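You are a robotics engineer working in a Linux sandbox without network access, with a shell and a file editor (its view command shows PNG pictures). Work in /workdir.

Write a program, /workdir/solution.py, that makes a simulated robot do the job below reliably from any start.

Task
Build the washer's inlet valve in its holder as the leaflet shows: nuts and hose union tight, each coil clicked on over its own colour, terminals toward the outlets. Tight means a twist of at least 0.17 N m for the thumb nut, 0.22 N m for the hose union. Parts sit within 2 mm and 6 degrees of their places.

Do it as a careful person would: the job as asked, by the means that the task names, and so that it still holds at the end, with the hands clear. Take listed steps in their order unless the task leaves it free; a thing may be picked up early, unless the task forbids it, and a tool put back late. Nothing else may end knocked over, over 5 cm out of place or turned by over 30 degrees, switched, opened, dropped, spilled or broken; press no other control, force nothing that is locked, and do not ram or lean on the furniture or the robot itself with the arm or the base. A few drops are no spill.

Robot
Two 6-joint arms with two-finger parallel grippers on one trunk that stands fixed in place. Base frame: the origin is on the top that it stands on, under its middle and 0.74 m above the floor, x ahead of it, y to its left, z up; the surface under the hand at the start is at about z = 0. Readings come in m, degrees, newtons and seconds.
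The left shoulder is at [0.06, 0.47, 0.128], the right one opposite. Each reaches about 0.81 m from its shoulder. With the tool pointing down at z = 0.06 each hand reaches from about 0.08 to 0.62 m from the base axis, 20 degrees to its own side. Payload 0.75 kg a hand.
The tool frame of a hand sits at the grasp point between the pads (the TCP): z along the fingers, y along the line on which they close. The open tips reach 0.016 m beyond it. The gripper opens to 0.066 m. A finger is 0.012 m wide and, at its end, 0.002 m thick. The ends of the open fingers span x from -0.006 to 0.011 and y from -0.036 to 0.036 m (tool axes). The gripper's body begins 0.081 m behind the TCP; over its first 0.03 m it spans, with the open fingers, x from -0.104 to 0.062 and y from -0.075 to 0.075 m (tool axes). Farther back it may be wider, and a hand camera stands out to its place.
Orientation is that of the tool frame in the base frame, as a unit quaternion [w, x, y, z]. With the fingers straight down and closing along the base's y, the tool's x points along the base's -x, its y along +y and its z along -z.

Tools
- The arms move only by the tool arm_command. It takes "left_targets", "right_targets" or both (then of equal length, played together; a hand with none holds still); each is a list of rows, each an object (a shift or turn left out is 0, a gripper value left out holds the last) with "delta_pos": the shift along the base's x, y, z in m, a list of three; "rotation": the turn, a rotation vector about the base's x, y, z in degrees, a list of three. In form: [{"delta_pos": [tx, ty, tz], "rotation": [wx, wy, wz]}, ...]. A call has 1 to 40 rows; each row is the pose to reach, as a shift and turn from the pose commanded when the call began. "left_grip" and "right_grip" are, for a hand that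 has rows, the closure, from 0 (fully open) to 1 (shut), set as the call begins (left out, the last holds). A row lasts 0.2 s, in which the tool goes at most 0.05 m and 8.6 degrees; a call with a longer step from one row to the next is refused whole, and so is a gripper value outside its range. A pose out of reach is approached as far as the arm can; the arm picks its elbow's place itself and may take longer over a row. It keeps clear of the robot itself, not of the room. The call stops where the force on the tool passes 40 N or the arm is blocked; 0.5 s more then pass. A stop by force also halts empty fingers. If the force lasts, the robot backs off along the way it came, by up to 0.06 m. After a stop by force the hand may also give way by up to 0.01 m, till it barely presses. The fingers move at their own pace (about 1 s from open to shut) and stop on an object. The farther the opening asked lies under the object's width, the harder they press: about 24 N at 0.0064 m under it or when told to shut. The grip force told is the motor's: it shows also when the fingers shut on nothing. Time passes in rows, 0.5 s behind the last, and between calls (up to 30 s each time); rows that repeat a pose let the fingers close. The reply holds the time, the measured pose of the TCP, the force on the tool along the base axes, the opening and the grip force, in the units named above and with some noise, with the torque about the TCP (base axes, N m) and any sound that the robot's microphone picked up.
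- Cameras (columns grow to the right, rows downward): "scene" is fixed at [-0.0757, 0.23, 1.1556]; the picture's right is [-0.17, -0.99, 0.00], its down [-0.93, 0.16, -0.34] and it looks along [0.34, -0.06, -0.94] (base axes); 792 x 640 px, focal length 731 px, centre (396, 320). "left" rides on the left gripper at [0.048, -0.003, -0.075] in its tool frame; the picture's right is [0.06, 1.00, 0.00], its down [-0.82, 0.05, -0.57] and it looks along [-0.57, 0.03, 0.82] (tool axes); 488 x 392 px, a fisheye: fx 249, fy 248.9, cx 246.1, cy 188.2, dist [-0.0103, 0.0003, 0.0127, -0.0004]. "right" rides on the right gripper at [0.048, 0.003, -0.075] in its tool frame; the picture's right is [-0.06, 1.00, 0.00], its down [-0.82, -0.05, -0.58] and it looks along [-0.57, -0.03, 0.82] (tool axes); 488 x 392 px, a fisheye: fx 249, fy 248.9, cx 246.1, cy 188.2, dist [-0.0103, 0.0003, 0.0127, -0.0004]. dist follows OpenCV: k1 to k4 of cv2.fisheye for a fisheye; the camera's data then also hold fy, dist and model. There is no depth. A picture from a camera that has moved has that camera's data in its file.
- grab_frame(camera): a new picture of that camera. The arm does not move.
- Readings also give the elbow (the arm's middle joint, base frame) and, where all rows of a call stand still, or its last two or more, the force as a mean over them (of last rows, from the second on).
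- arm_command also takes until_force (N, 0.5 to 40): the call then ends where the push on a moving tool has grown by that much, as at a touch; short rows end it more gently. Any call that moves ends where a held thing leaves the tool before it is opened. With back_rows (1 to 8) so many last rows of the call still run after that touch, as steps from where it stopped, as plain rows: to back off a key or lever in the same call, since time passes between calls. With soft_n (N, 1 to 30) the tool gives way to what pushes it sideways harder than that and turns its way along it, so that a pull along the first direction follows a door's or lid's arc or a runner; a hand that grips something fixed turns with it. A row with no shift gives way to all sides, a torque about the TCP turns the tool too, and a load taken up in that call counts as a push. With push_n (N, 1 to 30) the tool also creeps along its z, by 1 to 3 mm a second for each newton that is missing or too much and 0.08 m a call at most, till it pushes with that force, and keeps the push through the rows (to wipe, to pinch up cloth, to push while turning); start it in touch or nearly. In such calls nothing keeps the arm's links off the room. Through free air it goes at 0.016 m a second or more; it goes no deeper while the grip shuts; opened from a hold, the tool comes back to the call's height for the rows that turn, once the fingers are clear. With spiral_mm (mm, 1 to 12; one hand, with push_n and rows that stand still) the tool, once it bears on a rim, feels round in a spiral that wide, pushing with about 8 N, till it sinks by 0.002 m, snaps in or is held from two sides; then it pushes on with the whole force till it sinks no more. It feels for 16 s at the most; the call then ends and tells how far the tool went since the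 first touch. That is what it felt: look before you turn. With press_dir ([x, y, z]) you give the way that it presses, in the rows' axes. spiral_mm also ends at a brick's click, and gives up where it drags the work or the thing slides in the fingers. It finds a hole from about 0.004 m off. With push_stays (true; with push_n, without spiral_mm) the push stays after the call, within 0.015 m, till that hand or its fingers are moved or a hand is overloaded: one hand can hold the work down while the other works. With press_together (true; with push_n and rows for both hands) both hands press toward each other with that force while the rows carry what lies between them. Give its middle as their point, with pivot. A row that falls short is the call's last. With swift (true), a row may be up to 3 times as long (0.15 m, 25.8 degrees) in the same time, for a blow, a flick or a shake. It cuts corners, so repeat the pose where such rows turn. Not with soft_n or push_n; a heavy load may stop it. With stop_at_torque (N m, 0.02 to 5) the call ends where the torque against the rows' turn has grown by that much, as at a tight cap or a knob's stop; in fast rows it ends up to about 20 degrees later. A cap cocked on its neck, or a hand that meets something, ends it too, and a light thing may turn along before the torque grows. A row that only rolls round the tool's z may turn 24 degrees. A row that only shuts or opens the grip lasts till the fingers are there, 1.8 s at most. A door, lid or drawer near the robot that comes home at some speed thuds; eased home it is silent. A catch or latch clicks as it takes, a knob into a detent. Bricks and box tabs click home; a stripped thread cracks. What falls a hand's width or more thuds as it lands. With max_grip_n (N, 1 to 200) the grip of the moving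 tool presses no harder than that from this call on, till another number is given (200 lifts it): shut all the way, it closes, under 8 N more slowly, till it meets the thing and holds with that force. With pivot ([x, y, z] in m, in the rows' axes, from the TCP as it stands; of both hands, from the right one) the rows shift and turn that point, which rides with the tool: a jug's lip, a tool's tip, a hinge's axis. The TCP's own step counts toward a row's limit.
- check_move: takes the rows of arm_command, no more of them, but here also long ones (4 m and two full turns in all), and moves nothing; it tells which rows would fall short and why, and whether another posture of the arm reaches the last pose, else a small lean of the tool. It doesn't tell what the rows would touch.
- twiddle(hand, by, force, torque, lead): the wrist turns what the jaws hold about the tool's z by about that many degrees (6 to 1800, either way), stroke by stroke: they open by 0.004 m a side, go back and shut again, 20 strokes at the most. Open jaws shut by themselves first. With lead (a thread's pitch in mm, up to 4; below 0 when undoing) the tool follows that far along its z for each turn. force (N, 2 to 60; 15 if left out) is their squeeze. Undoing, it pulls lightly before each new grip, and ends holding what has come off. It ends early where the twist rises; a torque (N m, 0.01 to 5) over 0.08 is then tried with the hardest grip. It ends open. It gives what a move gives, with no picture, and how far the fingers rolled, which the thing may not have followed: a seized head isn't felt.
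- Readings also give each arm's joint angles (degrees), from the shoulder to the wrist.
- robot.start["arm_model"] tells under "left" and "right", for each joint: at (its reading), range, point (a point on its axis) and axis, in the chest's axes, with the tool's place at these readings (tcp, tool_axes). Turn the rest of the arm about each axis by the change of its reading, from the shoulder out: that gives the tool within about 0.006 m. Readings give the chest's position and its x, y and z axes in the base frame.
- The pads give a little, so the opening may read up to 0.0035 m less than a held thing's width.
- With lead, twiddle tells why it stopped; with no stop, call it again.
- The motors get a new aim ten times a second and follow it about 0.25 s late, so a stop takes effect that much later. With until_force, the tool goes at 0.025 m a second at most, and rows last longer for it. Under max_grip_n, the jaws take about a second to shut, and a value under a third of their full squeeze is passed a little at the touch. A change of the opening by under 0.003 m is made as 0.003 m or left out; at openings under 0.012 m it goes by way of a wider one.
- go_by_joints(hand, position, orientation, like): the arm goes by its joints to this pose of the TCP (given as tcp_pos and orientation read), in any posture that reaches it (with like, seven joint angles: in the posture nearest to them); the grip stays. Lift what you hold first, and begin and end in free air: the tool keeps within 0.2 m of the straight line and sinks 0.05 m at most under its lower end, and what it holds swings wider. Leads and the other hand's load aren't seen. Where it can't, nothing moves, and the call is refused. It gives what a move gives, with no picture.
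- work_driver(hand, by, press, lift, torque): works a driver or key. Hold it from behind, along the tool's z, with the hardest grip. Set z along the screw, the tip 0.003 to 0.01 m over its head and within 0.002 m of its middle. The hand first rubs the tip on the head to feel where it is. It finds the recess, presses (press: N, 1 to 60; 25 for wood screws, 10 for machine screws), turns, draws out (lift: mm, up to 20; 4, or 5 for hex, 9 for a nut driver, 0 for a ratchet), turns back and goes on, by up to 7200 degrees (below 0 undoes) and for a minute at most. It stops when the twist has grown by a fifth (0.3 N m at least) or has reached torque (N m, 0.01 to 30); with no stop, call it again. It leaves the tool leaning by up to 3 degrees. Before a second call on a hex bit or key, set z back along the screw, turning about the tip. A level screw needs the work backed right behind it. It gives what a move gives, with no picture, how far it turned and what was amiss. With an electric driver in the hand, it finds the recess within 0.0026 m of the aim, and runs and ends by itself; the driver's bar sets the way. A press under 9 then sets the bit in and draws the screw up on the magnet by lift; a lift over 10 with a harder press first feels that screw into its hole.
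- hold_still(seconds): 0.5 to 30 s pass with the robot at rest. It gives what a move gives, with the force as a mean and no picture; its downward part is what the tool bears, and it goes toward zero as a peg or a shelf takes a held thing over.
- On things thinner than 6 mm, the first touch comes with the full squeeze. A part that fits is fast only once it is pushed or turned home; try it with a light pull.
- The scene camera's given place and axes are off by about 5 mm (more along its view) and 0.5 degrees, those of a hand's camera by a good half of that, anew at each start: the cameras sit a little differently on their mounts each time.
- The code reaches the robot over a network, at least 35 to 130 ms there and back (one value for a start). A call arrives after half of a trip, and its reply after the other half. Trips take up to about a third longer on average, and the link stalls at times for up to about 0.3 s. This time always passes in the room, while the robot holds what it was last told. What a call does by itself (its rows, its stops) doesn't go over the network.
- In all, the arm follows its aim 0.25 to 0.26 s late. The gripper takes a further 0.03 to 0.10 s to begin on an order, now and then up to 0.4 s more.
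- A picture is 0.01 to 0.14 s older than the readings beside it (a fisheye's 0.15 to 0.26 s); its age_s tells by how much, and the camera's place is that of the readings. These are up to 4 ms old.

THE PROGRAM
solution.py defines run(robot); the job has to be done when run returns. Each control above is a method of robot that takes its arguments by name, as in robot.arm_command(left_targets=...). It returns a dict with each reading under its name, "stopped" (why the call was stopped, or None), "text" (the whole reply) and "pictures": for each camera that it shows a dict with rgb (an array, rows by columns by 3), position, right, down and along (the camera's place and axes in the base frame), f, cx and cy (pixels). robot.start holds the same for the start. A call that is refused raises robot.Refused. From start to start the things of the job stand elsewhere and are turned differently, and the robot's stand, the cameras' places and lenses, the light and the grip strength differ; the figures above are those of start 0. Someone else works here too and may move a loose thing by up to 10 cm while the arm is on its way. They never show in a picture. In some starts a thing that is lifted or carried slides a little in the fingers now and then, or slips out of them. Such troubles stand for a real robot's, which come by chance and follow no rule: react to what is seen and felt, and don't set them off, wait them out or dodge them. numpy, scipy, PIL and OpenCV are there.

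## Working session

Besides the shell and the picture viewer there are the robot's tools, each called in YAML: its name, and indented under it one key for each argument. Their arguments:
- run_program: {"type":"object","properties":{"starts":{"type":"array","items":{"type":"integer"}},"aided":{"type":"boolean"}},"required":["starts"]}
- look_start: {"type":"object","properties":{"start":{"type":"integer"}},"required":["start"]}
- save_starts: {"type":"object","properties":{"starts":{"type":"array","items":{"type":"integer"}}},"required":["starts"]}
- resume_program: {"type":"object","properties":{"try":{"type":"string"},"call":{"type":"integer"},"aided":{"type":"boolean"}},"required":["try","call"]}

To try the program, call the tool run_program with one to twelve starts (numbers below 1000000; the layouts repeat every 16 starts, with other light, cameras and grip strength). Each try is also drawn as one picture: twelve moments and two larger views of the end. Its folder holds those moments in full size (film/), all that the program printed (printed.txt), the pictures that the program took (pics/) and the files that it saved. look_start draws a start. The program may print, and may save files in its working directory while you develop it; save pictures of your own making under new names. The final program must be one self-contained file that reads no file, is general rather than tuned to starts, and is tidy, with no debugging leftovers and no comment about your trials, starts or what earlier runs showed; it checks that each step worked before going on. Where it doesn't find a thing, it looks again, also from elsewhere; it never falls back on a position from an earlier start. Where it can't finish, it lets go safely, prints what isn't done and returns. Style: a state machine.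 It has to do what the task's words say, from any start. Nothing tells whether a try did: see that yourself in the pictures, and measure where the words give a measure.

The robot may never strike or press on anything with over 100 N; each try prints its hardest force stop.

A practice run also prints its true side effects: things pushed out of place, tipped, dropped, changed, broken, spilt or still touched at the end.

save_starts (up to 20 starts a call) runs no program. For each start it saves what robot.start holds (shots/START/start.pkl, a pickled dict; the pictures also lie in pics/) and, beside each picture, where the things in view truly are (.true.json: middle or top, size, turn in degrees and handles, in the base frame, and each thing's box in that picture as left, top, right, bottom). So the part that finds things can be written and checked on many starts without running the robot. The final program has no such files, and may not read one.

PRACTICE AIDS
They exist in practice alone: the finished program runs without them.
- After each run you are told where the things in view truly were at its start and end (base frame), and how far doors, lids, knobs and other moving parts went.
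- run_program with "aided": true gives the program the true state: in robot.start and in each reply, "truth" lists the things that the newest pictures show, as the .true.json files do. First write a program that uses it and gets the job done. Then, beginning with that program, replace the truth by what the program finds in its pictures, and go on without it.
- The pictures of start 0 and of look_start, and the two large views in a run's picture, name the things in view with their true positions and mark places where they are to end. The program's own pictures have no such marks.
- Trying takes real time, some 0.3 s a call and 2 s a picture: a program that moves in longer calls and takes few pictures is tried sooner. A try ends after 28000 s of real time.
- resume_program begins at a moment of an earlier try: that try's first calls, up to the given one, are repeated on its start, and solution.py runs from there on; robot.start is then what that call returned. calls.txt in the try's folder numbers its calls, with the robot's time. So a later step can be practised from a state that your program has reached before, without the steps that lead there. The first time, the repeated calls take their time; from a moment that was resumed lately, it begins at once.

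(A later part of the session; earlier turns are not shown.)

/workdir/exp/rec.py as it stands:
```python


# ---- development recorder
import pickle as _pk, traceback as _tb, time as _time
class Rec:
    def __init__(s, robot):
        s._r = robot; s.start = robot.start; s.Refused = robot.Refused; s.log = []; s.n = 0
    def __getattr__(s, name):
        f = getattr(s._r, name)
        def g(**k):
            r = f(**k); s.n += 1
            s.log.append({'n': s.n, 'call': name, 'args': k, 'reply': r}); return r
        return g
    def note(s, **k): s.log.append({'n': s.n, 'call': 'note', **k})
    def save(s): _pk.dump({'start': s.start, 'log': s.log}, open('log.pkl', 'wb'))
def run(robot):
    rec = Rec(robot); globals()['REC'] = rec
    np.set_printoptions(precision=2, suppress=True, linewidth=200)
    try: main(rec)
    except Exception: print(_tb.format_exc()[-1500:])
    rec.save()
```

View /workdir/v/m.png

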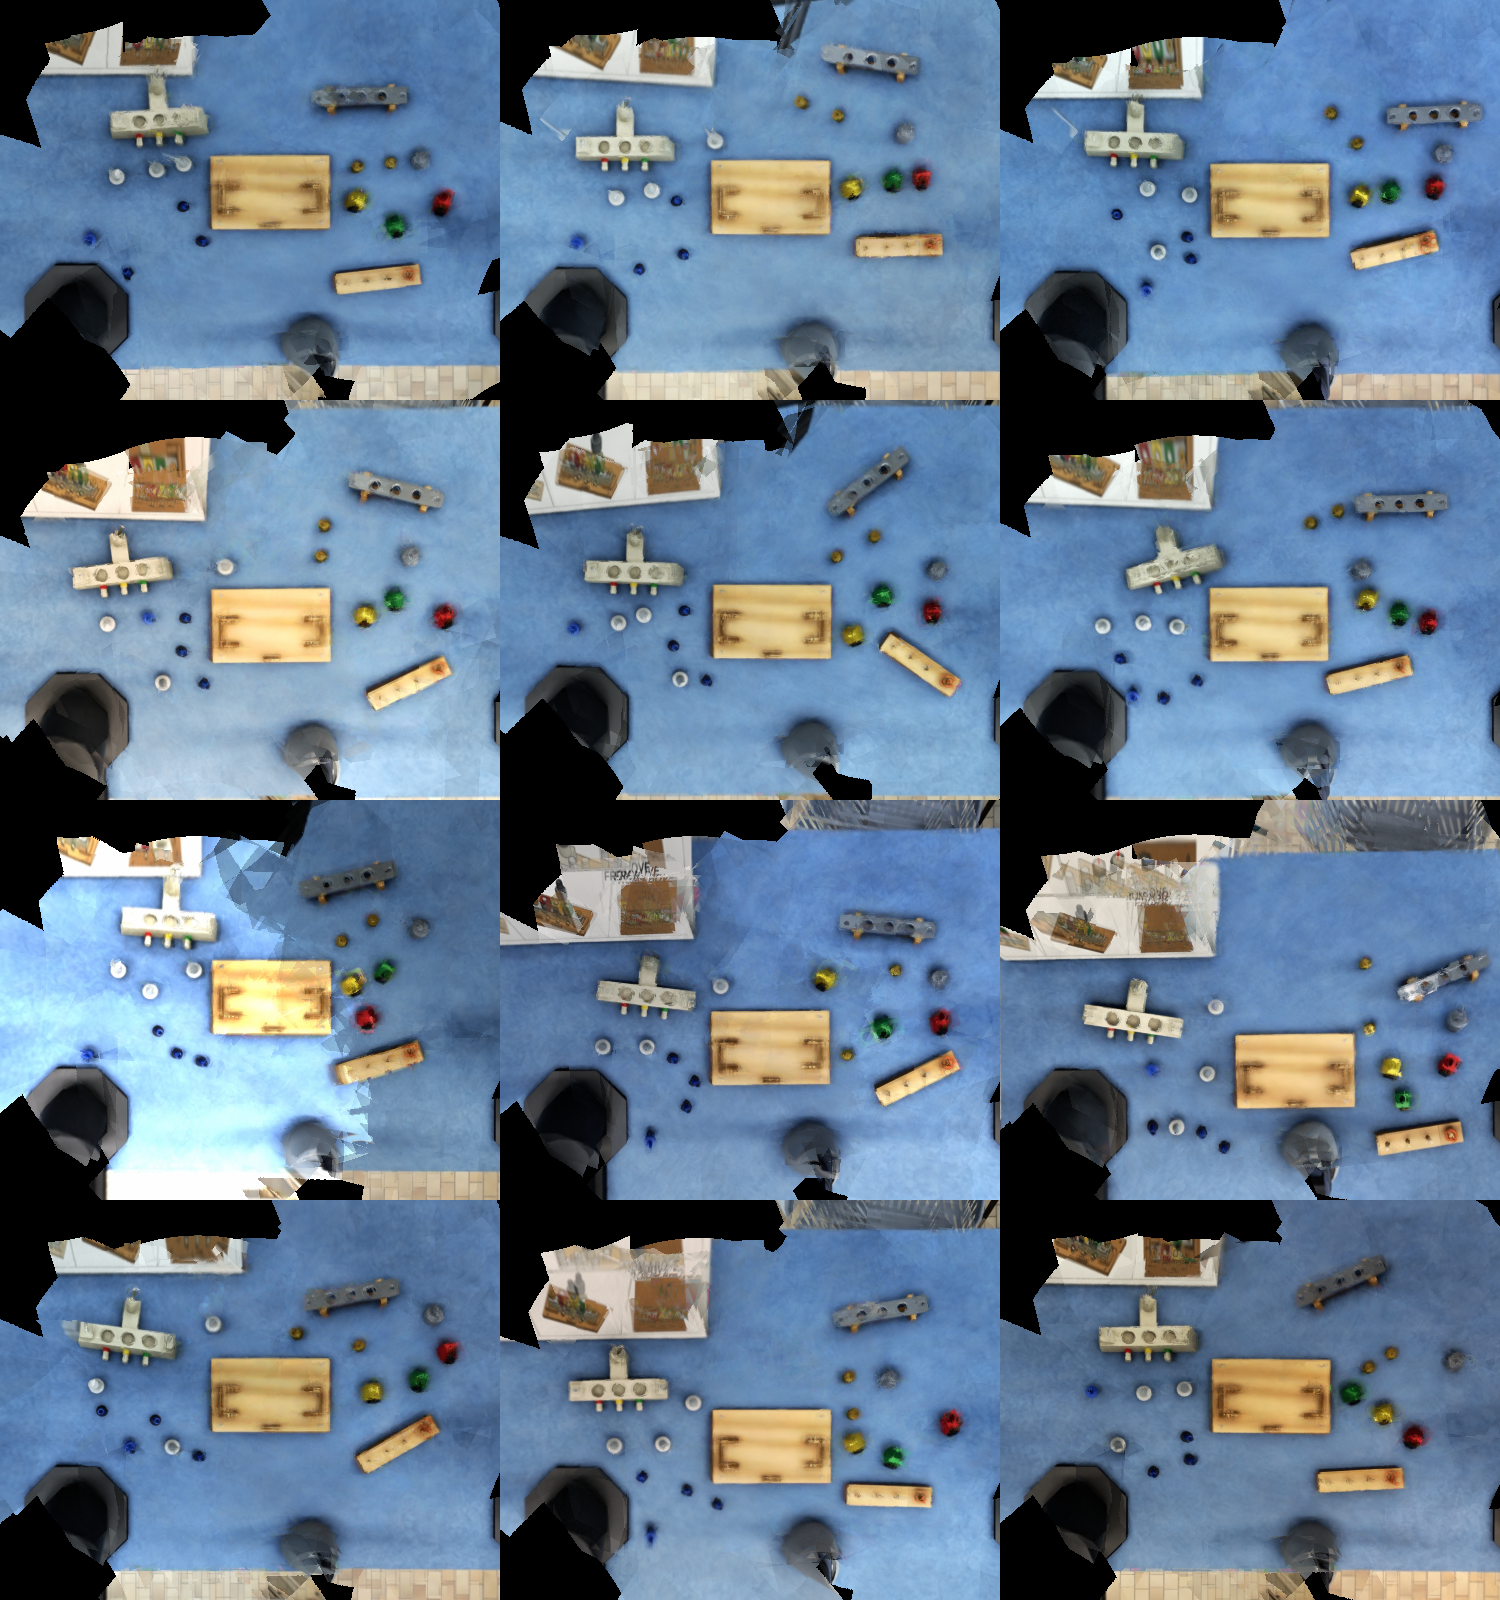

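```bash
cd /workdir && ls && wc -l src/*.py exp/*.py *.py && cat mk.sh
```

```text
__pycache__
an5.py
ba.py
ba10.pkl
cal0.pkl
cal10.pkl
close.pkl
dev.py
ef.py
ef2.py
ef3.py
ef4.py
errfit.py
exp
geo.py
gm.py
kin.py
mk.sh
mont.py
mount0.pkl
off.py
pics
plot.py
runs
sfm.py
sfm0.pkl
sfm1.pkl
shots
solution.py
src
start0
sv.py
t.py
v
    75 src/a_head.py
   113 src/b_shapes.py
    77 src/c_view.py
   229 src/d_arm.py
   134 src/e_calib.py
    26 exp/base.py
    21 exp/e10.py
    11 exp/e2.py
    35 exp/e3.py
    11 exp/e4.py
    26 exp/e5.py
    16 exp/e6.py
    32 exp/e7.py
    34 exp/e8.py
    34 exp/e9.py
    23 exp/kin_part.py
    21 exp/rec.py
    12 an5.py
    26 ba.py
    60 dev.py
    25 ef.py
    19 ef2.py
    18 ef3.py
    39 ef4.py
    46 errfit.py
    20 geo.py
    24 gm.py
    28 kin.py
    12 mont.py
    21 off.py
    14 plot.py
    68 sfm.py
   670 solution.py
    22 sv.py
    10 t.py
  2052 total
#!/bin/bash
cd /workdir
if [ "$1" = final ]; then cat src/*.py | grep -v "# DEV" > solution.py; else (cat src/*.py | sed 's/^def run(robot)/def main(robot)/'; cat exp/rec.py "$@") > solution.py; fi
python3 -m py_compile solution.py
```

```bash
cd /workdir && cat src/a_head.py src/b_shapes.py src/c_view.py
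```

```text
"""Builds the washer's inlet valve in its holder."""
import copy
from functools import cached_property

import cv2
import numpy as np
from scipy.spatial.transform import Rotation

MM = 1e-3
DEG = np.pi / 180
EX, EY, EZ = np.eye(3)


# ---------------------------------------------------------------- geometry

def turn(vector):
    """Rotation matrix of a rotation vector in radians."""
    return cv2.Rodrigues(np.asarray(vector, float))[0]


def turn_vector(matrix):
    return Rotation.from_matrix(matrix).as_rotvec()


def squared_up(matrix):
    u, _, v = np.linalg.svd(matrix)
    return u @ v


def unit(vector):
    return vector / np.linalg.norm(vector, axis=-1, keepdims=True)


def wrapped(angle, period=2 * np.pi):
    return (angle + period / 2) % period - period / 2


class Pose:
    """A place and its axes; a @ b chains poses, a(points) maps points out of the frame."""

    def __init__(self, p=(0, 0, 0), R=None):
        self.p = np.array(p, float)
        self.R = np.eye(3) if R is None else np.array(R, float)

    def __matmul__(self, other):
        return Pose(self.p + self.R @ other.p, self.R @ other.R)

    def __call__(self, points):
        return np.asarray(points) @ self.R.T + self.p

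    @property
    def inverse(self):
        return Pose(-self.R.T @ self.p, self.R.T)

    @property
    def yaw(self):
        return np.arctan2(self.R[1, 0], self.R[0, 0])

    @property
    def tilt(self):
        return np.arccos(np.clip(self.R[2, 2], -1, 1))

    def moved(self, shift=(0, 0, 0), rotation=(0, 0, 0)):
        """Shifted, and turned about its own origin, along the outer axes."""
        return Pose(self.p + shift, turn(rotation) @ self.R)

    def raised(self, height):
        return Pose(self.p + height * EZ, self.R)

    def way_to(self, other):
        return np.r_[other.p - self.p, turn_vector(other.R @ self.R.T)]


def upright(x, y, z=0.0, yaw=0.0):
    return Pose((x, y, z), turn(yaw * EZ))


# ---------------------------------------------------------------- shapes (given in mm)

class Line:
    """A straight edge that hides nothing."""

    def __init__(self, start, end):
        self.start, self.end = np.array(start) * MM, np.array(end) * MM

    def edges(self, eye, step):
        return line_points(self.start, self.end, step)

    def hides(self, eye, points):
        return np.zeros(len(points), bool)


class Ring:
    """A level circle that hides nothing, such as the rim of a hole."""

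    def __init__(self, radius, z, x=0.0, y=0.0):
        self.radius, self.centre = radius * MM, np.array([x, y, z]) * MM

    def edges(self, eye, step):
        return circle_points(self.centre, self.radius, EX, EY, step)

    def hides(self, eye, points):
        return np.zeros(len(points), bool)


class Box:
    """A block; its edges are left out where plain is set."""

    def __init__(self, xs, ys, zs, plain=False):
        self.low, self.high = np.sort(np.array([xs, ys, zs]) * MM, axis=1).T
        self.plain = plain

    def edges(self, eye, step):
        found = [(np.zeros((0, 3)), np.zeros((0, 3)))]
        for axis in () if self.plain else range(3):
            u, v = (axis + 1) % 3, (axis + 2) % 3
            for a in (self.low, self.high):
                for b in (self.low, self.high):
                    start = self.low.copy()
                    start[u], start[v] = a[u], b[v]
                    end = start.copy()
                    end[axis] = self.high[axis]
                    found.append(line_points(start, end, step))
        return joined(found)

    def hides(self, eye, points):
        ray = points - eye + 1e-12
        a, b = (self.low + SKIN - eye) / ray, (self.high - SKIN - eye) / ray
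        enter, leave = np.minimum(a, b).max(1), np.maximum(a, b).min(1)
        return (enter < leave) & (enter < 1) & (leave > 0)


class Rod:
    """A cylinder along z (or along y, at height y then); rims names the ends that show an edge."""

    def __init__(self, radius, span, x=0.0, y=0.0, rims=(0, 1), along_y=False, sides=True):
        self.radius, self.span, self.rims, self.sides = radius * MM, np.array(span) * MM, rims, sides
        self.u, self.v, self.axis = (EX, EZ, EY) if along_y else (EX, EY, EZ)
        self.foot = (x * self.u + y * self.v) * MM

    def edges(self, eye, step):
        found = [circle_points(self.foot + self.span[i] * self.axis, self.radius, self.u, self.v, step)
                 for i in self.rims]
        a, b = (eye - self.foot) @ self.u, (eye - self.foot) @ self.v
        if self.sides and np.hypot(a, b) > 1.5 * self.radius:
            spread = np.arccos(self.radius / np.hypot(a, b))
            for angle in np.arctan2(b, a) + np.array([-spread, spread]):
                side = self.foot + self.radius * (np.cos(angle) * self.u + np.sin(angle) * self.v)
                found.append(line_points(side + self.span[0] * self.axis, side + self.span[1] * self.axis, step))
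        return joined(found + [(np.zeros((0, 3)), np.zeros((0, 3)))])

    def hides(self, eye, points):
        axes = np.array([self.u, self.v, self.axis]).T
        start, ray = (eye - self.foot) @ axes, (points - eye) @ axes + 1e-12
        a, b = (ray[:, :2] ** 2).sum(1), ray[:, :2] @ start[:2]
        root = b * b - a * (start[:2] @ start[:2] - (self.radius - SKIN) ** 2)
        half = np.sqrt(np.maximum(root, 0))
        low, high = (self.span.min() + SKIN - start[2]) / ray[:, 2], (self.span.max() - SKIN - start[2]) / ray[:, 2]
        enter = np.maximum((-b - half) / a, np.minimum(low, high))
        leave = np.minimum((-b + half) / a, np.maximum(low, high))
        return (root > 0) & (enter < leave) & (enter < 1) & (leave > 0)


SKIN = 0.05 * MM


def joined(pairs):
    return np.vstack([pair[0] for pair in pairs]), np.vstack([pair[1] for pair in pairs])


def line_points(start, end, step):
    count = max(1, int(np.linalg.norm(end - start) / step + 0.377))
    share = (np.arange(count)[:, None] + 0.5) / count
    return start + share * (end - start), np.tile(unit(end - start), (count, 1))


def circle_points(centre, radius, u, v, step):
    count = max(12, int(2 * np.pi * radius / step))
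    angle = np.arange(count)[:, None] * 2 * np.pi / count
    return centre + radius * (np.cos(angle) * u + np.sin(angle) * v), np.cos(angle) * v - np.sin(angle) * u


def hidden(shape, eye, points):
    """Which points (in the shape's frame) the shape hides from the eye."""
    mask = np.zeros(len(points), bool)
    for piece in shape:
        mask |= piece.hides(eye, points)
    return mask


# ---------------------------------------------------------------- pictures

def camera_pose(picture):
    return Pose(picture["position"], squared_up(np.array([picture["right"], picture["down"], picture["along"]]).T))


class Lens:
    """Maps between a fisheye's pixels and rays in the camera's frame."""

    def __init__(self, picture):
        self.focal = np.array([picture["f"], picture["fy"]])
        self.centre = np.array([picture["cx"], picture["cy"]])
        self.dist = [float(k) for k in picture["dist"]]

    def stretch(self, angle):
        k, t = self.dist, angle * angle
        return 1 + t * (k[0] + t * (k[1] + t * (k[2] + t * k[3])))

    def pixels(self, points):
        off = np.hypot(points[..., 0], points[..., 1]) + 1e-12
        angle = np.minimum(np.arctan2(off, points[..., 2]), 1.5)
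        return points[..., :2] * (angle * self.stretch(angle) / off)[..., None] * self.focal + self.centre

    def rays(self, pixels):
        flat = (np.asarray(pixels, float) - self.centre) / self.focal
        off = np.linalg.norm(flat, axis=-1, keepdims=True) + 1e-12
        angle = off
        for _ in range(8):
            angle = off / self.stretch(angle)
        return np.concatenate([flat * np.sin(angle) / off, np.cos(angle)], -1)


FINGER = ([(-0.6, 0, 16.5), (7.9, 0, 16.5), (7.9, 1.2, 16.5), (15.5, 23, -28), (15.5, 60, -28), (0, 70, -90),
           (-40, 0, -110), (-26.5, 6, -56), (-7, 0.3, -2)],
          [(27.5, 5.5, -46), (29.5, 21, -49), (27, 26, -56), (0, 50, -90), (0, 5.5, -90)])     # outlines, in mm


class View:
    """A picture of a hand's camera, with the arm's readings at that time."""

    def __init__(self, picture, arm):
        self.arm, self.joints, self.opening = arm, arm.joints, arm.opening
        self.lens, self.rgb = Lens(picture), picture["rgb"]
        self.place()

    def place(self):
        """Works out where the camera truly was, by the arm's present calibration."""
        self.tool = self.arm.chain.pose(self.joints)
        self.pose = self.tool @ self.arm.mount
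        self.__dict__.pop("clear", None)

    @cached_property
    def image(self):
        return cv2.GaussianBlur(self.rgb.astype(np.float32), (0, 0), 0.6)

    @cached_property
    def clear(self):
        """1 where neither a finger nor the lens's rim hides the scene."""
        mask = np.zeros(self.rgb.shape[:2], np.uint8)
        cv2.circle(mask, tuple(int(c) for c in self.lens.centre), int(1.04 * self.lens.focal[0]), 1, -1)
        for outline in FINGER:
            corners = np.array(outline) * MM + (0, self.opening / 2, 0)
            points = np.vstack([line_points(a, b, 3 * MM)[0] for a, b in zip(corners, np.roll(corners, -1, 0))])
            for side in (-1, 1):
                pixels = self.lens.pixels(self.arm.mount.inverse(points * (1, side, 1)))
                cv2.fillPoly(mask, [pixels.round().astype(np.int32)], 0)
        return cv2.erode(mask, np.ones((7, 7)), borderValue=0).astype(np.float32)

    def pixels(self, points):
        return self.lens.pixels((np.asarray(points) - self.pose.p) @ self.pose.R)


def sample(image, pixels, how=cv2.INTER_LINEAR):
    """An image's values at a table of pixels (rows by columns by 2)."""
    return cv2.remap(image, pixels.astype(np.float32), None, how)
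```

```bash
cd /workdir && cat src/d_arm.py src/e_calib.py
```

```text
# ---------------------------------------------------------------- arms

class Trouble(Exception):
    """A step did not work out."""


class OutOfReach(Trouble):
    pass


POINTING_DOWN = np.diag([-1.0, 1.0, -1.0])


def hand_axes(yaw, pitch=0.0):
    """Fingers down with the camera looking along the heading yaw; pitch swings the tips that way."""
    return turn(yaw * EZ) @ turn(-pitch * EY) @ POINTING_DOWN


def heading_and_lean(axes):
    swing = np.cross(-EZ, axes[:, 2])
    lean = swing / np.sinc(np.arccos(np.clip(-axes[2, 2], -1, 1)) / np.pi)
    return Pose(R=turn(-lean) @ axes @ POINTING_DOWN).yaw, lean


class Chain:
    """The kinematics of an arm's six moving joints."""

    def __init__(self, model, chest):
        self.used = [i for i, (low, high) in enumerate(model["range"]) if high > low]
        self.start = np.radians(model["at"])[self.used]
        self.limits = np.radians(model["range"])[self.used]
        self.points = chest(np.array(model["point"])[self.used])
        self.axes = unit(np.array(model["axis"], float)[self.used]) @ chest.R.T
        self.tool = chest @ Pose(model["tcp"], squared_up(np.array(model["tool_axes"]).T))

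    def corrected(self, offsets, shift, lean):
        """The same arm with its joints reading low by offsets, and its foot shifted and leaning."""
        shoulder = Pose(self.points[1])
        foot = shoulder.moved(shift, lean) @ shoulder.inverse
        other = copy.copy(self)
        other.start, other.points = self.start - offsets, foot(self.points)
        other.axes, other.tool = self.axes @ foot.R.T, foot @ self.tool
        return other

    def links(self, joints):
        moved, points, axes = Pose(), [], []
        for point, axis, angle in zip(self.points, self.axes, joints - self.start):
            points.append(moved(point))
            axes.append(moved.R @ axis)
            rotation = turn(axis * angle)
            moved = moved @ Pose(point - rotation @ point, rotation)
        return moved @ self.tool, np.array(points), np.array(axes)

    def pose(self, joints):
        return self.links(joints)[0]

    def jacobian(self, joints, held=Pose()):
        tool, points, axes = self.links(joints)
        pose = tool @ held
        return pose, np.vstack([np.cross(axes, pose.p - points).T, axes.T])

    def solve(self, goal, joints):
        for _ in range(40):
            pose, jacobian = self.jacobian(joints)
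            way = pose.way_to(goal)
            if np.abs(way).max() < 1e-6:
                return joints
            step = np.linalg.solve(jacobian.T @ jacobian + 1e-7 * np.eye(6), jacobian.T @ way)
            joints = joints + step * min(1, 0.3 / np.abs(step).max())
        raise OutOfReach("a pose is out of reach")


class Arm:
    """One arm. Poses are true ones: the joints' offsets and friction are allowed for here."""

    BAND = np.array([0.22, 0.62, 0.36, 0.28, 0.33, 0.28]) * DEG     # lead at which friction lets a joint go
    STRAIGHT_ELBOW = 26 * DEG

    def __init__(self, robot, side):
        start = robot.start
        self.robot, self.side = robot, side
        chest = Pose(start["chest position"], np.array(start["chest axes"]).T)
        self.chain = self.told = Chain(start["arm_model"][side], chest)
        self.shoulder = self.told.points[1]
        self.read(start)
        self.mount = self.told_mount = self.pose.inverse @ camera_pose(start["pictures"][side])
        self.aim = self.joints.copy()       # joint angles of the commanded pose
        self.slack = np.zeros(6)            # aim less reading at which friction bears no load

    def read(self, reply):
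        """Takes the joint angles that agree best with all of the readings."""
        joints = np.radians(reply[self.side + "_joint angles"])[self.chain.used]
        w, x, y, z = reply[self.side + "_orientation"]
        told = Pose(reply[self.side + "_tcp_pos"], Rotation.from_quat([x, y, z, w]).as_matrix())
        pose, jacobian = self.told.jacobian(joints)
        weights = np.repeat([1 / (0.06 * MM), 1 / (0.06 * DEG)], 3)
        system = np.vstack([jacobian * weights[:, None], np.eye(6) / (0.035 * DEG)])
        self.joints = joints + np.linalg.lstsq(system, np.r_[pose.way_to(told) * weights, np.zeros(6)], rcond=None)[0]
        self.opening = reply[self.side + "_opening"]
        self.reply = reply

    @property
    def pose(self):
        return self.chain.pose(self.joints)

    def azimuth(self, point):
        return np.arctan2(point[1] - self.shoulder[1], point[0] - self.shoulder[0])

    def radius(self, point):
        return np.hypot(*(point[:2] - self.shoulder[:2]))

    def view(self):
        """A picture of the hand's camera, taken once the arm has come to rest."""
        self.wait()
        return View(self.robot.grab_frame(camera=self.side)["pictures"][self.side], self)

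    def wait(self, seconds=0.5):
        self.read(self.robot.hold_still(seconds=seconds))

    def send(self, aims, grip=None, **options):
        """Plays these joint aims as rows; tells whether they ran to their end."""
        for first in range(0, len(aims), 40):
            commanded = self.told.pose(self.aim)
            ways = [commanded.way_to(self.told.pose(aim)) for aim in aims[first:first + 40]]
            options[self.side + "_targets"] = [
                {"delta_pos": way[:3].tolist(), "rotation": np.degrees(way[3:]).tolist()} for way in ways]
            if grip is not None:
                options[self.side + "_grip"] = float(grip)
            self.read(self.robot.arm_command(**options))
            self.aim = aims[first + len(ways) - 1]
            if self.reply["stopped"] or "out of reach" in self.reply["text"]:
                self.aim = self.joints.copy()
                return False
        return True

    def polar(self, pose):
        heading, lean = heading_and_lean(pose.R)
        azimuth = self.azimuth(pose.p)
        return np.r_[self.radius(pose.p), azimuth, pose.p[2], wrapped(heading - azimuth), turn(-azimuth * EZ) @ lean]

    def unpolar(self, values):
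        radius, azimuth, z, heading = values[:4]
        swing = turn(azimuth * EZ)
        place = np.r_[(self.shoulder + radius * swing[:, 0])[:2], z]
        return Pose(place, swing @ turn(values[4:]) @ hand_axes(heading))

    def plan(self, goals, pace=0.035):
        """Joint readings, one a row, on a way round the shoulder through these poses."""
        joints, last, path = self.joints, self.pose, []
        for goal in goals:
            a, b = self.polar(last), self.polar(goal)
            length = np.linalg.norm([b[0] - a[0], max(a[0], b[0]) * (b[1] - a[1]), b[2] - a[2]])
            swing = abs(b[1] - a[1] + b[3] - a[3]) + np.linalg.norm(b[4:] - a[4:]) + 0.5 * abs(b[1] - a[1])
            count = int(max(length / pace, swing / (6.5 * DEG))) + 1
            for share in np.arange(1, count + 1) / count:
                joints = self.chain.solve(self.unpolar(a + share * (b - a)), joints)
                path.append(joints)
            last = goal
        path = np.array(path)
        low, high = self.chain.limits.T
        if (path < low + 2 * DEG).any() or (path > high - 2 * DEG).any() or path[-1, 2] < self.STRAIGHT_ELBOW:
            raise OutOfReach("a pose is beyond the joints' range")
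        return path

    def reaches(self, *goals):
        try:
            self.plan(goals)
        except OutOfReach:
            return False
        return True

    def move(self, *goals, pace=0.035, grip=None, free=True, **options):
        """Goes through these poses. free tells that nothing is touched, so that the slack can be learnt."""
        path = self.plan(goals, pace)
        before = path[-2] if len(path) > 1 else self.joints
        path = np.vstack([path[:-1], before + np.outer([0.6, 0.88, 1], path[-1] - before)])
        recent = path - np.vstack([np.tile(self.joints, (4, 1)), path])[:len(path)]
        way = np.clip(recent / (0.15 * DEG), -1, 1)
        aims = path + self.slack + way * self.BAND
        rest = path[-1] + self.slack
        if not self.send(list(aims) + [aims[-1], rest], grip, **options):
            raise Trouble("the %s arm was stopped: %s" % (self.side, self.reply["stopped"]))
        if free:
            self.slack += 0.8 * (path[-1] - self.joints) * (np.abs(way[-1]) > 0.9)

    def nudge(self, change):
        """Shifts some joints by a little, while friction keeps the others where they are."""
        before, way = self.joints, np.sign(change)
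        peak = before + change + self.slack + way * self.BAND * NUDGE
        self.send([peak, peak, before + change + self.slack])
        short = way * (before + change - self.joints)
        stuck = way * (self.joints - before) < 0.025 * DEG
        self.slack += way * np.where(stuck, np.maximum(0.5 * short, 0) + RAMP, 0.5 * short)

    def settle(self, goal, held=Pose(), side=0.3 * MM, height=1.0 * MM, tilt=0.6 * DEG, yaw=0.8 * DEG, tries=40):
        """Nudges till the frame held (in the tool's) lies that near the goal; tells whether it does."""
        tolerance = np.array([side, side, height, tilt, tilt, yaw])
        for attempt in range(tries):
            pose, jacobian = self.chain.jacobian(self.joints, held)
            error = pose.way_to(goal) / tolerance
            if max(np.hypot(*error[:2]), abs(error[2]), np.hypot(*error[3:5]), abs(error[5])) < 1:
                self.tries = attempt
                return True
            self.nudge(fewest_joints(jacobian / tolerance[:, None], error))
        self.tries = tries
        return False


NUDGE = 0.5
RAMP = 0.07 * DEG


def fewest_joints(jacobian, error):
    """A small joint change that brings a scaled error well under one, moving as few joints as it can."""
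    def best(chosen):
        part = jacobian[:, chosen]
        change = np.zeros(6)
        change[chosen] = np.linalg.solve(part.T @ part + np.eye(len(chosen)) / (2 * DEG) ** 2, part.T @ error)
        return np.linalg.norm(error - jacobian @ change), change

    chosen = list(range(6))
    while len(chosen) > 1:
        fewer = min(([j for j in chosen if j != drop] for drop in chosen), key=lambda rest: best(rest)[0])
        if best(fewer)[0] > 0.75:
            break
        chosen = fewer
    return best(chosen)[1]


# ---------------------------------------------------------------- calibration on the table's texture

CELL = 0.7 * MM
PATCH = 20


def table_mask(view):
    """Pixels that show the bare table."""
    total = view.image.sum(2) + 1
    green, blue = view.image[..., 1] / total, view.image[..., 2] / total
    return (blue > 0.385) & (blue < 0.56) & (green > 0.29) & (total > 150)


class TableMap:
    """The table's fine texture in a view, as seen from straight above on a grid that all views share."""

    SIZE = 640

    def __init__(self, view):
        middle = view.pose.p + 0.3 * view.pose.p[2] * view.pose.R[:, 2]
        self.corner = np.round(middle[:2] / CELL).astype(int) - self.SIZE // 2
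        x, y = np.meshgrid(*(CELL * (self.corner[:, None] + np.arange(self.SIZE))), indexing="ij")
        points = np.stack([x, y, 0 * x], -1)
        pixels = view.pixels(points)
        bare = cv2.erode(table_mask(view).astype(np.float32), np.ones((7, 7))) * view.clear
        sharp = ((points - view.pose.p) ** 2).sum(2) < 0.45 * view.pose.p[2]
        self.valid = ((sample(bare, pixels) > 0.99) & sharp).astype(np.float32)
        shade = sample(np.log(view.image.sum(2) + 1), pixels) * self.valid
        fine, coarse = (cv2.GaussianBlur(shade, (0, 0), s) / (cv2.GaussianBlur(self.valid, (0, 0), s) + 1e-6)
                        for s in (1.2, 5))
        self.texture = (fine - coarse) * self.valid
        self.cover = cv2.blur(self.valid, (2 * PATCH + 1,) * 2)

    def covers(self, cell, margin):
        i, j = cell - self.corner
        return min(i, j) >= margin and max(i, j) < self.SIZE - margin and self.cover[i, j] > 0.97

    def patch(self, cell, half):
        i, j = cell - self.corner
        return self.texture[i - half:i + half + 1, j - half:j + half + 1]


def peak_offset(before, at, after):
    return 0.5 * (before - after) / np.minimum(before - 2 * at + after, -1e-9)


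def match_table(views, search):
    """Pairs of views, and their pairs of rays, that show the same spot of the table."""
    maps, pairs, rays = [TableMap(view) for view in views], [], []
    low, high = np.min([m.corner for m in maps], 0), np.max([m.corner for m in maps], 0) + TableMap.SIZE
    for cell in np.stack(np.meshgrid(*map(np.arange, low, high, (30, 30))), -1).reshape(-1, 2):
        seen = [k for k, m in enumerate(maps) if m.covers(cell, PATCH + search)]
        if len(seen) < 2:
            continue
        spot = np.r_[cell * CELL, 0]
        a = min(seen, key=lambda k: np.linalg.norm(views[k].pose.p - spot))
        for b in seen:
            if b == a:
                continue
            score = cv2.matchTemplate(maps[b].patch(cell, PATCH + search), maps[a].patch(cell, PATCH),
                                      cv2.TM_CCOEFF_NORMED)
            i, j = np.unravel_index(score.argmax(), score.shape)
            if score[i, j] > 0.55 and 0 < min(i, j) and max(i, j) < 2 * search:
                shift = [i + peak_offset(*score[i - 1:i + 2, j]), j + peak_offset(*score[i, j - 1:j + 2]), search]
                pairs.append((a, b))
                rays.append((views[a].pose.inverse(spot), views[b].pose.inverse(spot + (np.array(shift) - search) * CELL)))
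    return np.array(pairs), unit(np.array(rays).reshape(-1, 2, 3))


def match_equations(poses, pairs, rays, scale):
    """Normal equations for small moves of the cameras that bring matched rays together, and the misses in pixels."""
    places, axes = np.array([pose.p for pose in poses]), np.array([pose.R for pose in poses])

    def misses(moves):
        p = [places[pairs[:, k]] + moves[6 * k:6 * k + 3] for k in (0, 1)]
        R = [(turn(moves[6 * k + 3:6 * k + 6]) @ axes)[pairs[:, k]] for k in (0, 1)]
        ray = np.einsum("nij,nj->ni", R[0], rays[:, 0])
        spots = p[0] - ray * (p[0][:, 2:] / ray[:, 2:])
        return 250 * (unit(np.einsum("nji,nj->ni", R[1], spots - p[1])) - rays[:, 1])

    miss = misses(np.zeros(12))
    slopes = np.stack([(misses(1e-6 * e) - miss) / 1e-6 for e in np.eye(12)], -1)
    jacobian = np.zeros((len(pairs), 3, len(poses), 6))
    for k in (0, 1):
        jacobian[np.arange(len(pairs)), :, pairs[:, k]] = slopes[..., 6 * k:6 * k + 6]
    jacobian, size = jacobian.reshape(miss.size, -1), np.linalg.norm(miss, axis=1)
    weighted = jacobian.T / np.repeat(0.3 ** 2 * (1 + (size / scale) ** 2), 3)
    return weighted @ jacobian, weighted @ miss.ravel(), size


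ARM_ERRORS = np.r_[[2 * DEG] * 6, [1.5 * MM] * 3, [0.3 * DEG] * 2, [3 * MM] * 3, [0.3 * DEG] * 3]
READING_ERRORS = np.repeat([0.15 * MM, 0.05 * DEG], 3)


def with_errors(arm, errors):
    """The chain and the camera's mount under errors of the joints, of the foot and of the mount."""
    chain = arm.told.corrected(errors[:6], errors[6:9], np.r_[errors[9:11], 0])
    return chain, arm.told_mount.moved(errors[11:14], errors[14:])


def calibrate(arms, views):
    """Corrects the arms' chains and mounts so that all views agree; returns each arm's count of good matches."""
    count = len(ARM_ERRORS)
    owner = np.array([arms.index(view.arm) for view in views])
    spread = np.r_[np.tile(ARM_ERRORS, len(arms)), np.tile(READING_ERRORS, len(views))]
    values = np.zeros(len(spread))
    errors, wobble = values[:count * len(arms)].reshape(-1, count), values[count * len(arms):].reshape(-1, 6)

    def cameras(change):
        settings = [with_errors(arm, own + change) for arm, own in zip(arms, errors)]
        return [settings[k][0].pose(view.joints) @ settings[k][1] for view, k in zip(views, owner)]

    for search, noise in ((48, 1.5), (10, 0.7), (4, 0.4)):
        pairs, rays = match_table(views, search)
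        if len(pairs) < 30:
            return [0] * len(arms)
        poses = cameras(0)
        effect = np.zeros((len(views), 6, len(arms), count))
        for column, change in enumerate(1e-6 * np.eye(count)):
            effect[np.arange(len(views)), :, owner, column] = [a.way_to(b) / 1e-6 for a, b in zip(poses, cameras(change))]
        effect = np.hstack([effect.reshape(wobble.size, -1), np.eye(wobble.size)])
        for scale in np.geomspace(search / 2, noise, 10):
            poses = [pose.moved(way[:3], way[3:]) for pose, way in zip(cameras(0), wobble)]
            normal, pull, size = match_equations(poses, pairs, rays, scale)
            values -= np.linalg.solve(effect.T @ normal @ effect + np.diag(spread ** -2),
                                      effect.T @ pull + values / spread ** 2)
        for arm, own in zip(arms, errors):
            arm.chain, arm.mount = with_errors(arm, own)
        for view in views:
            view.place()
    calibrate.info = errors, wobble, size  # DEV
    return [int(((size < 1) & (owner[pairs] == k).all(1)).sum()) for k in range(len(arms))]
```

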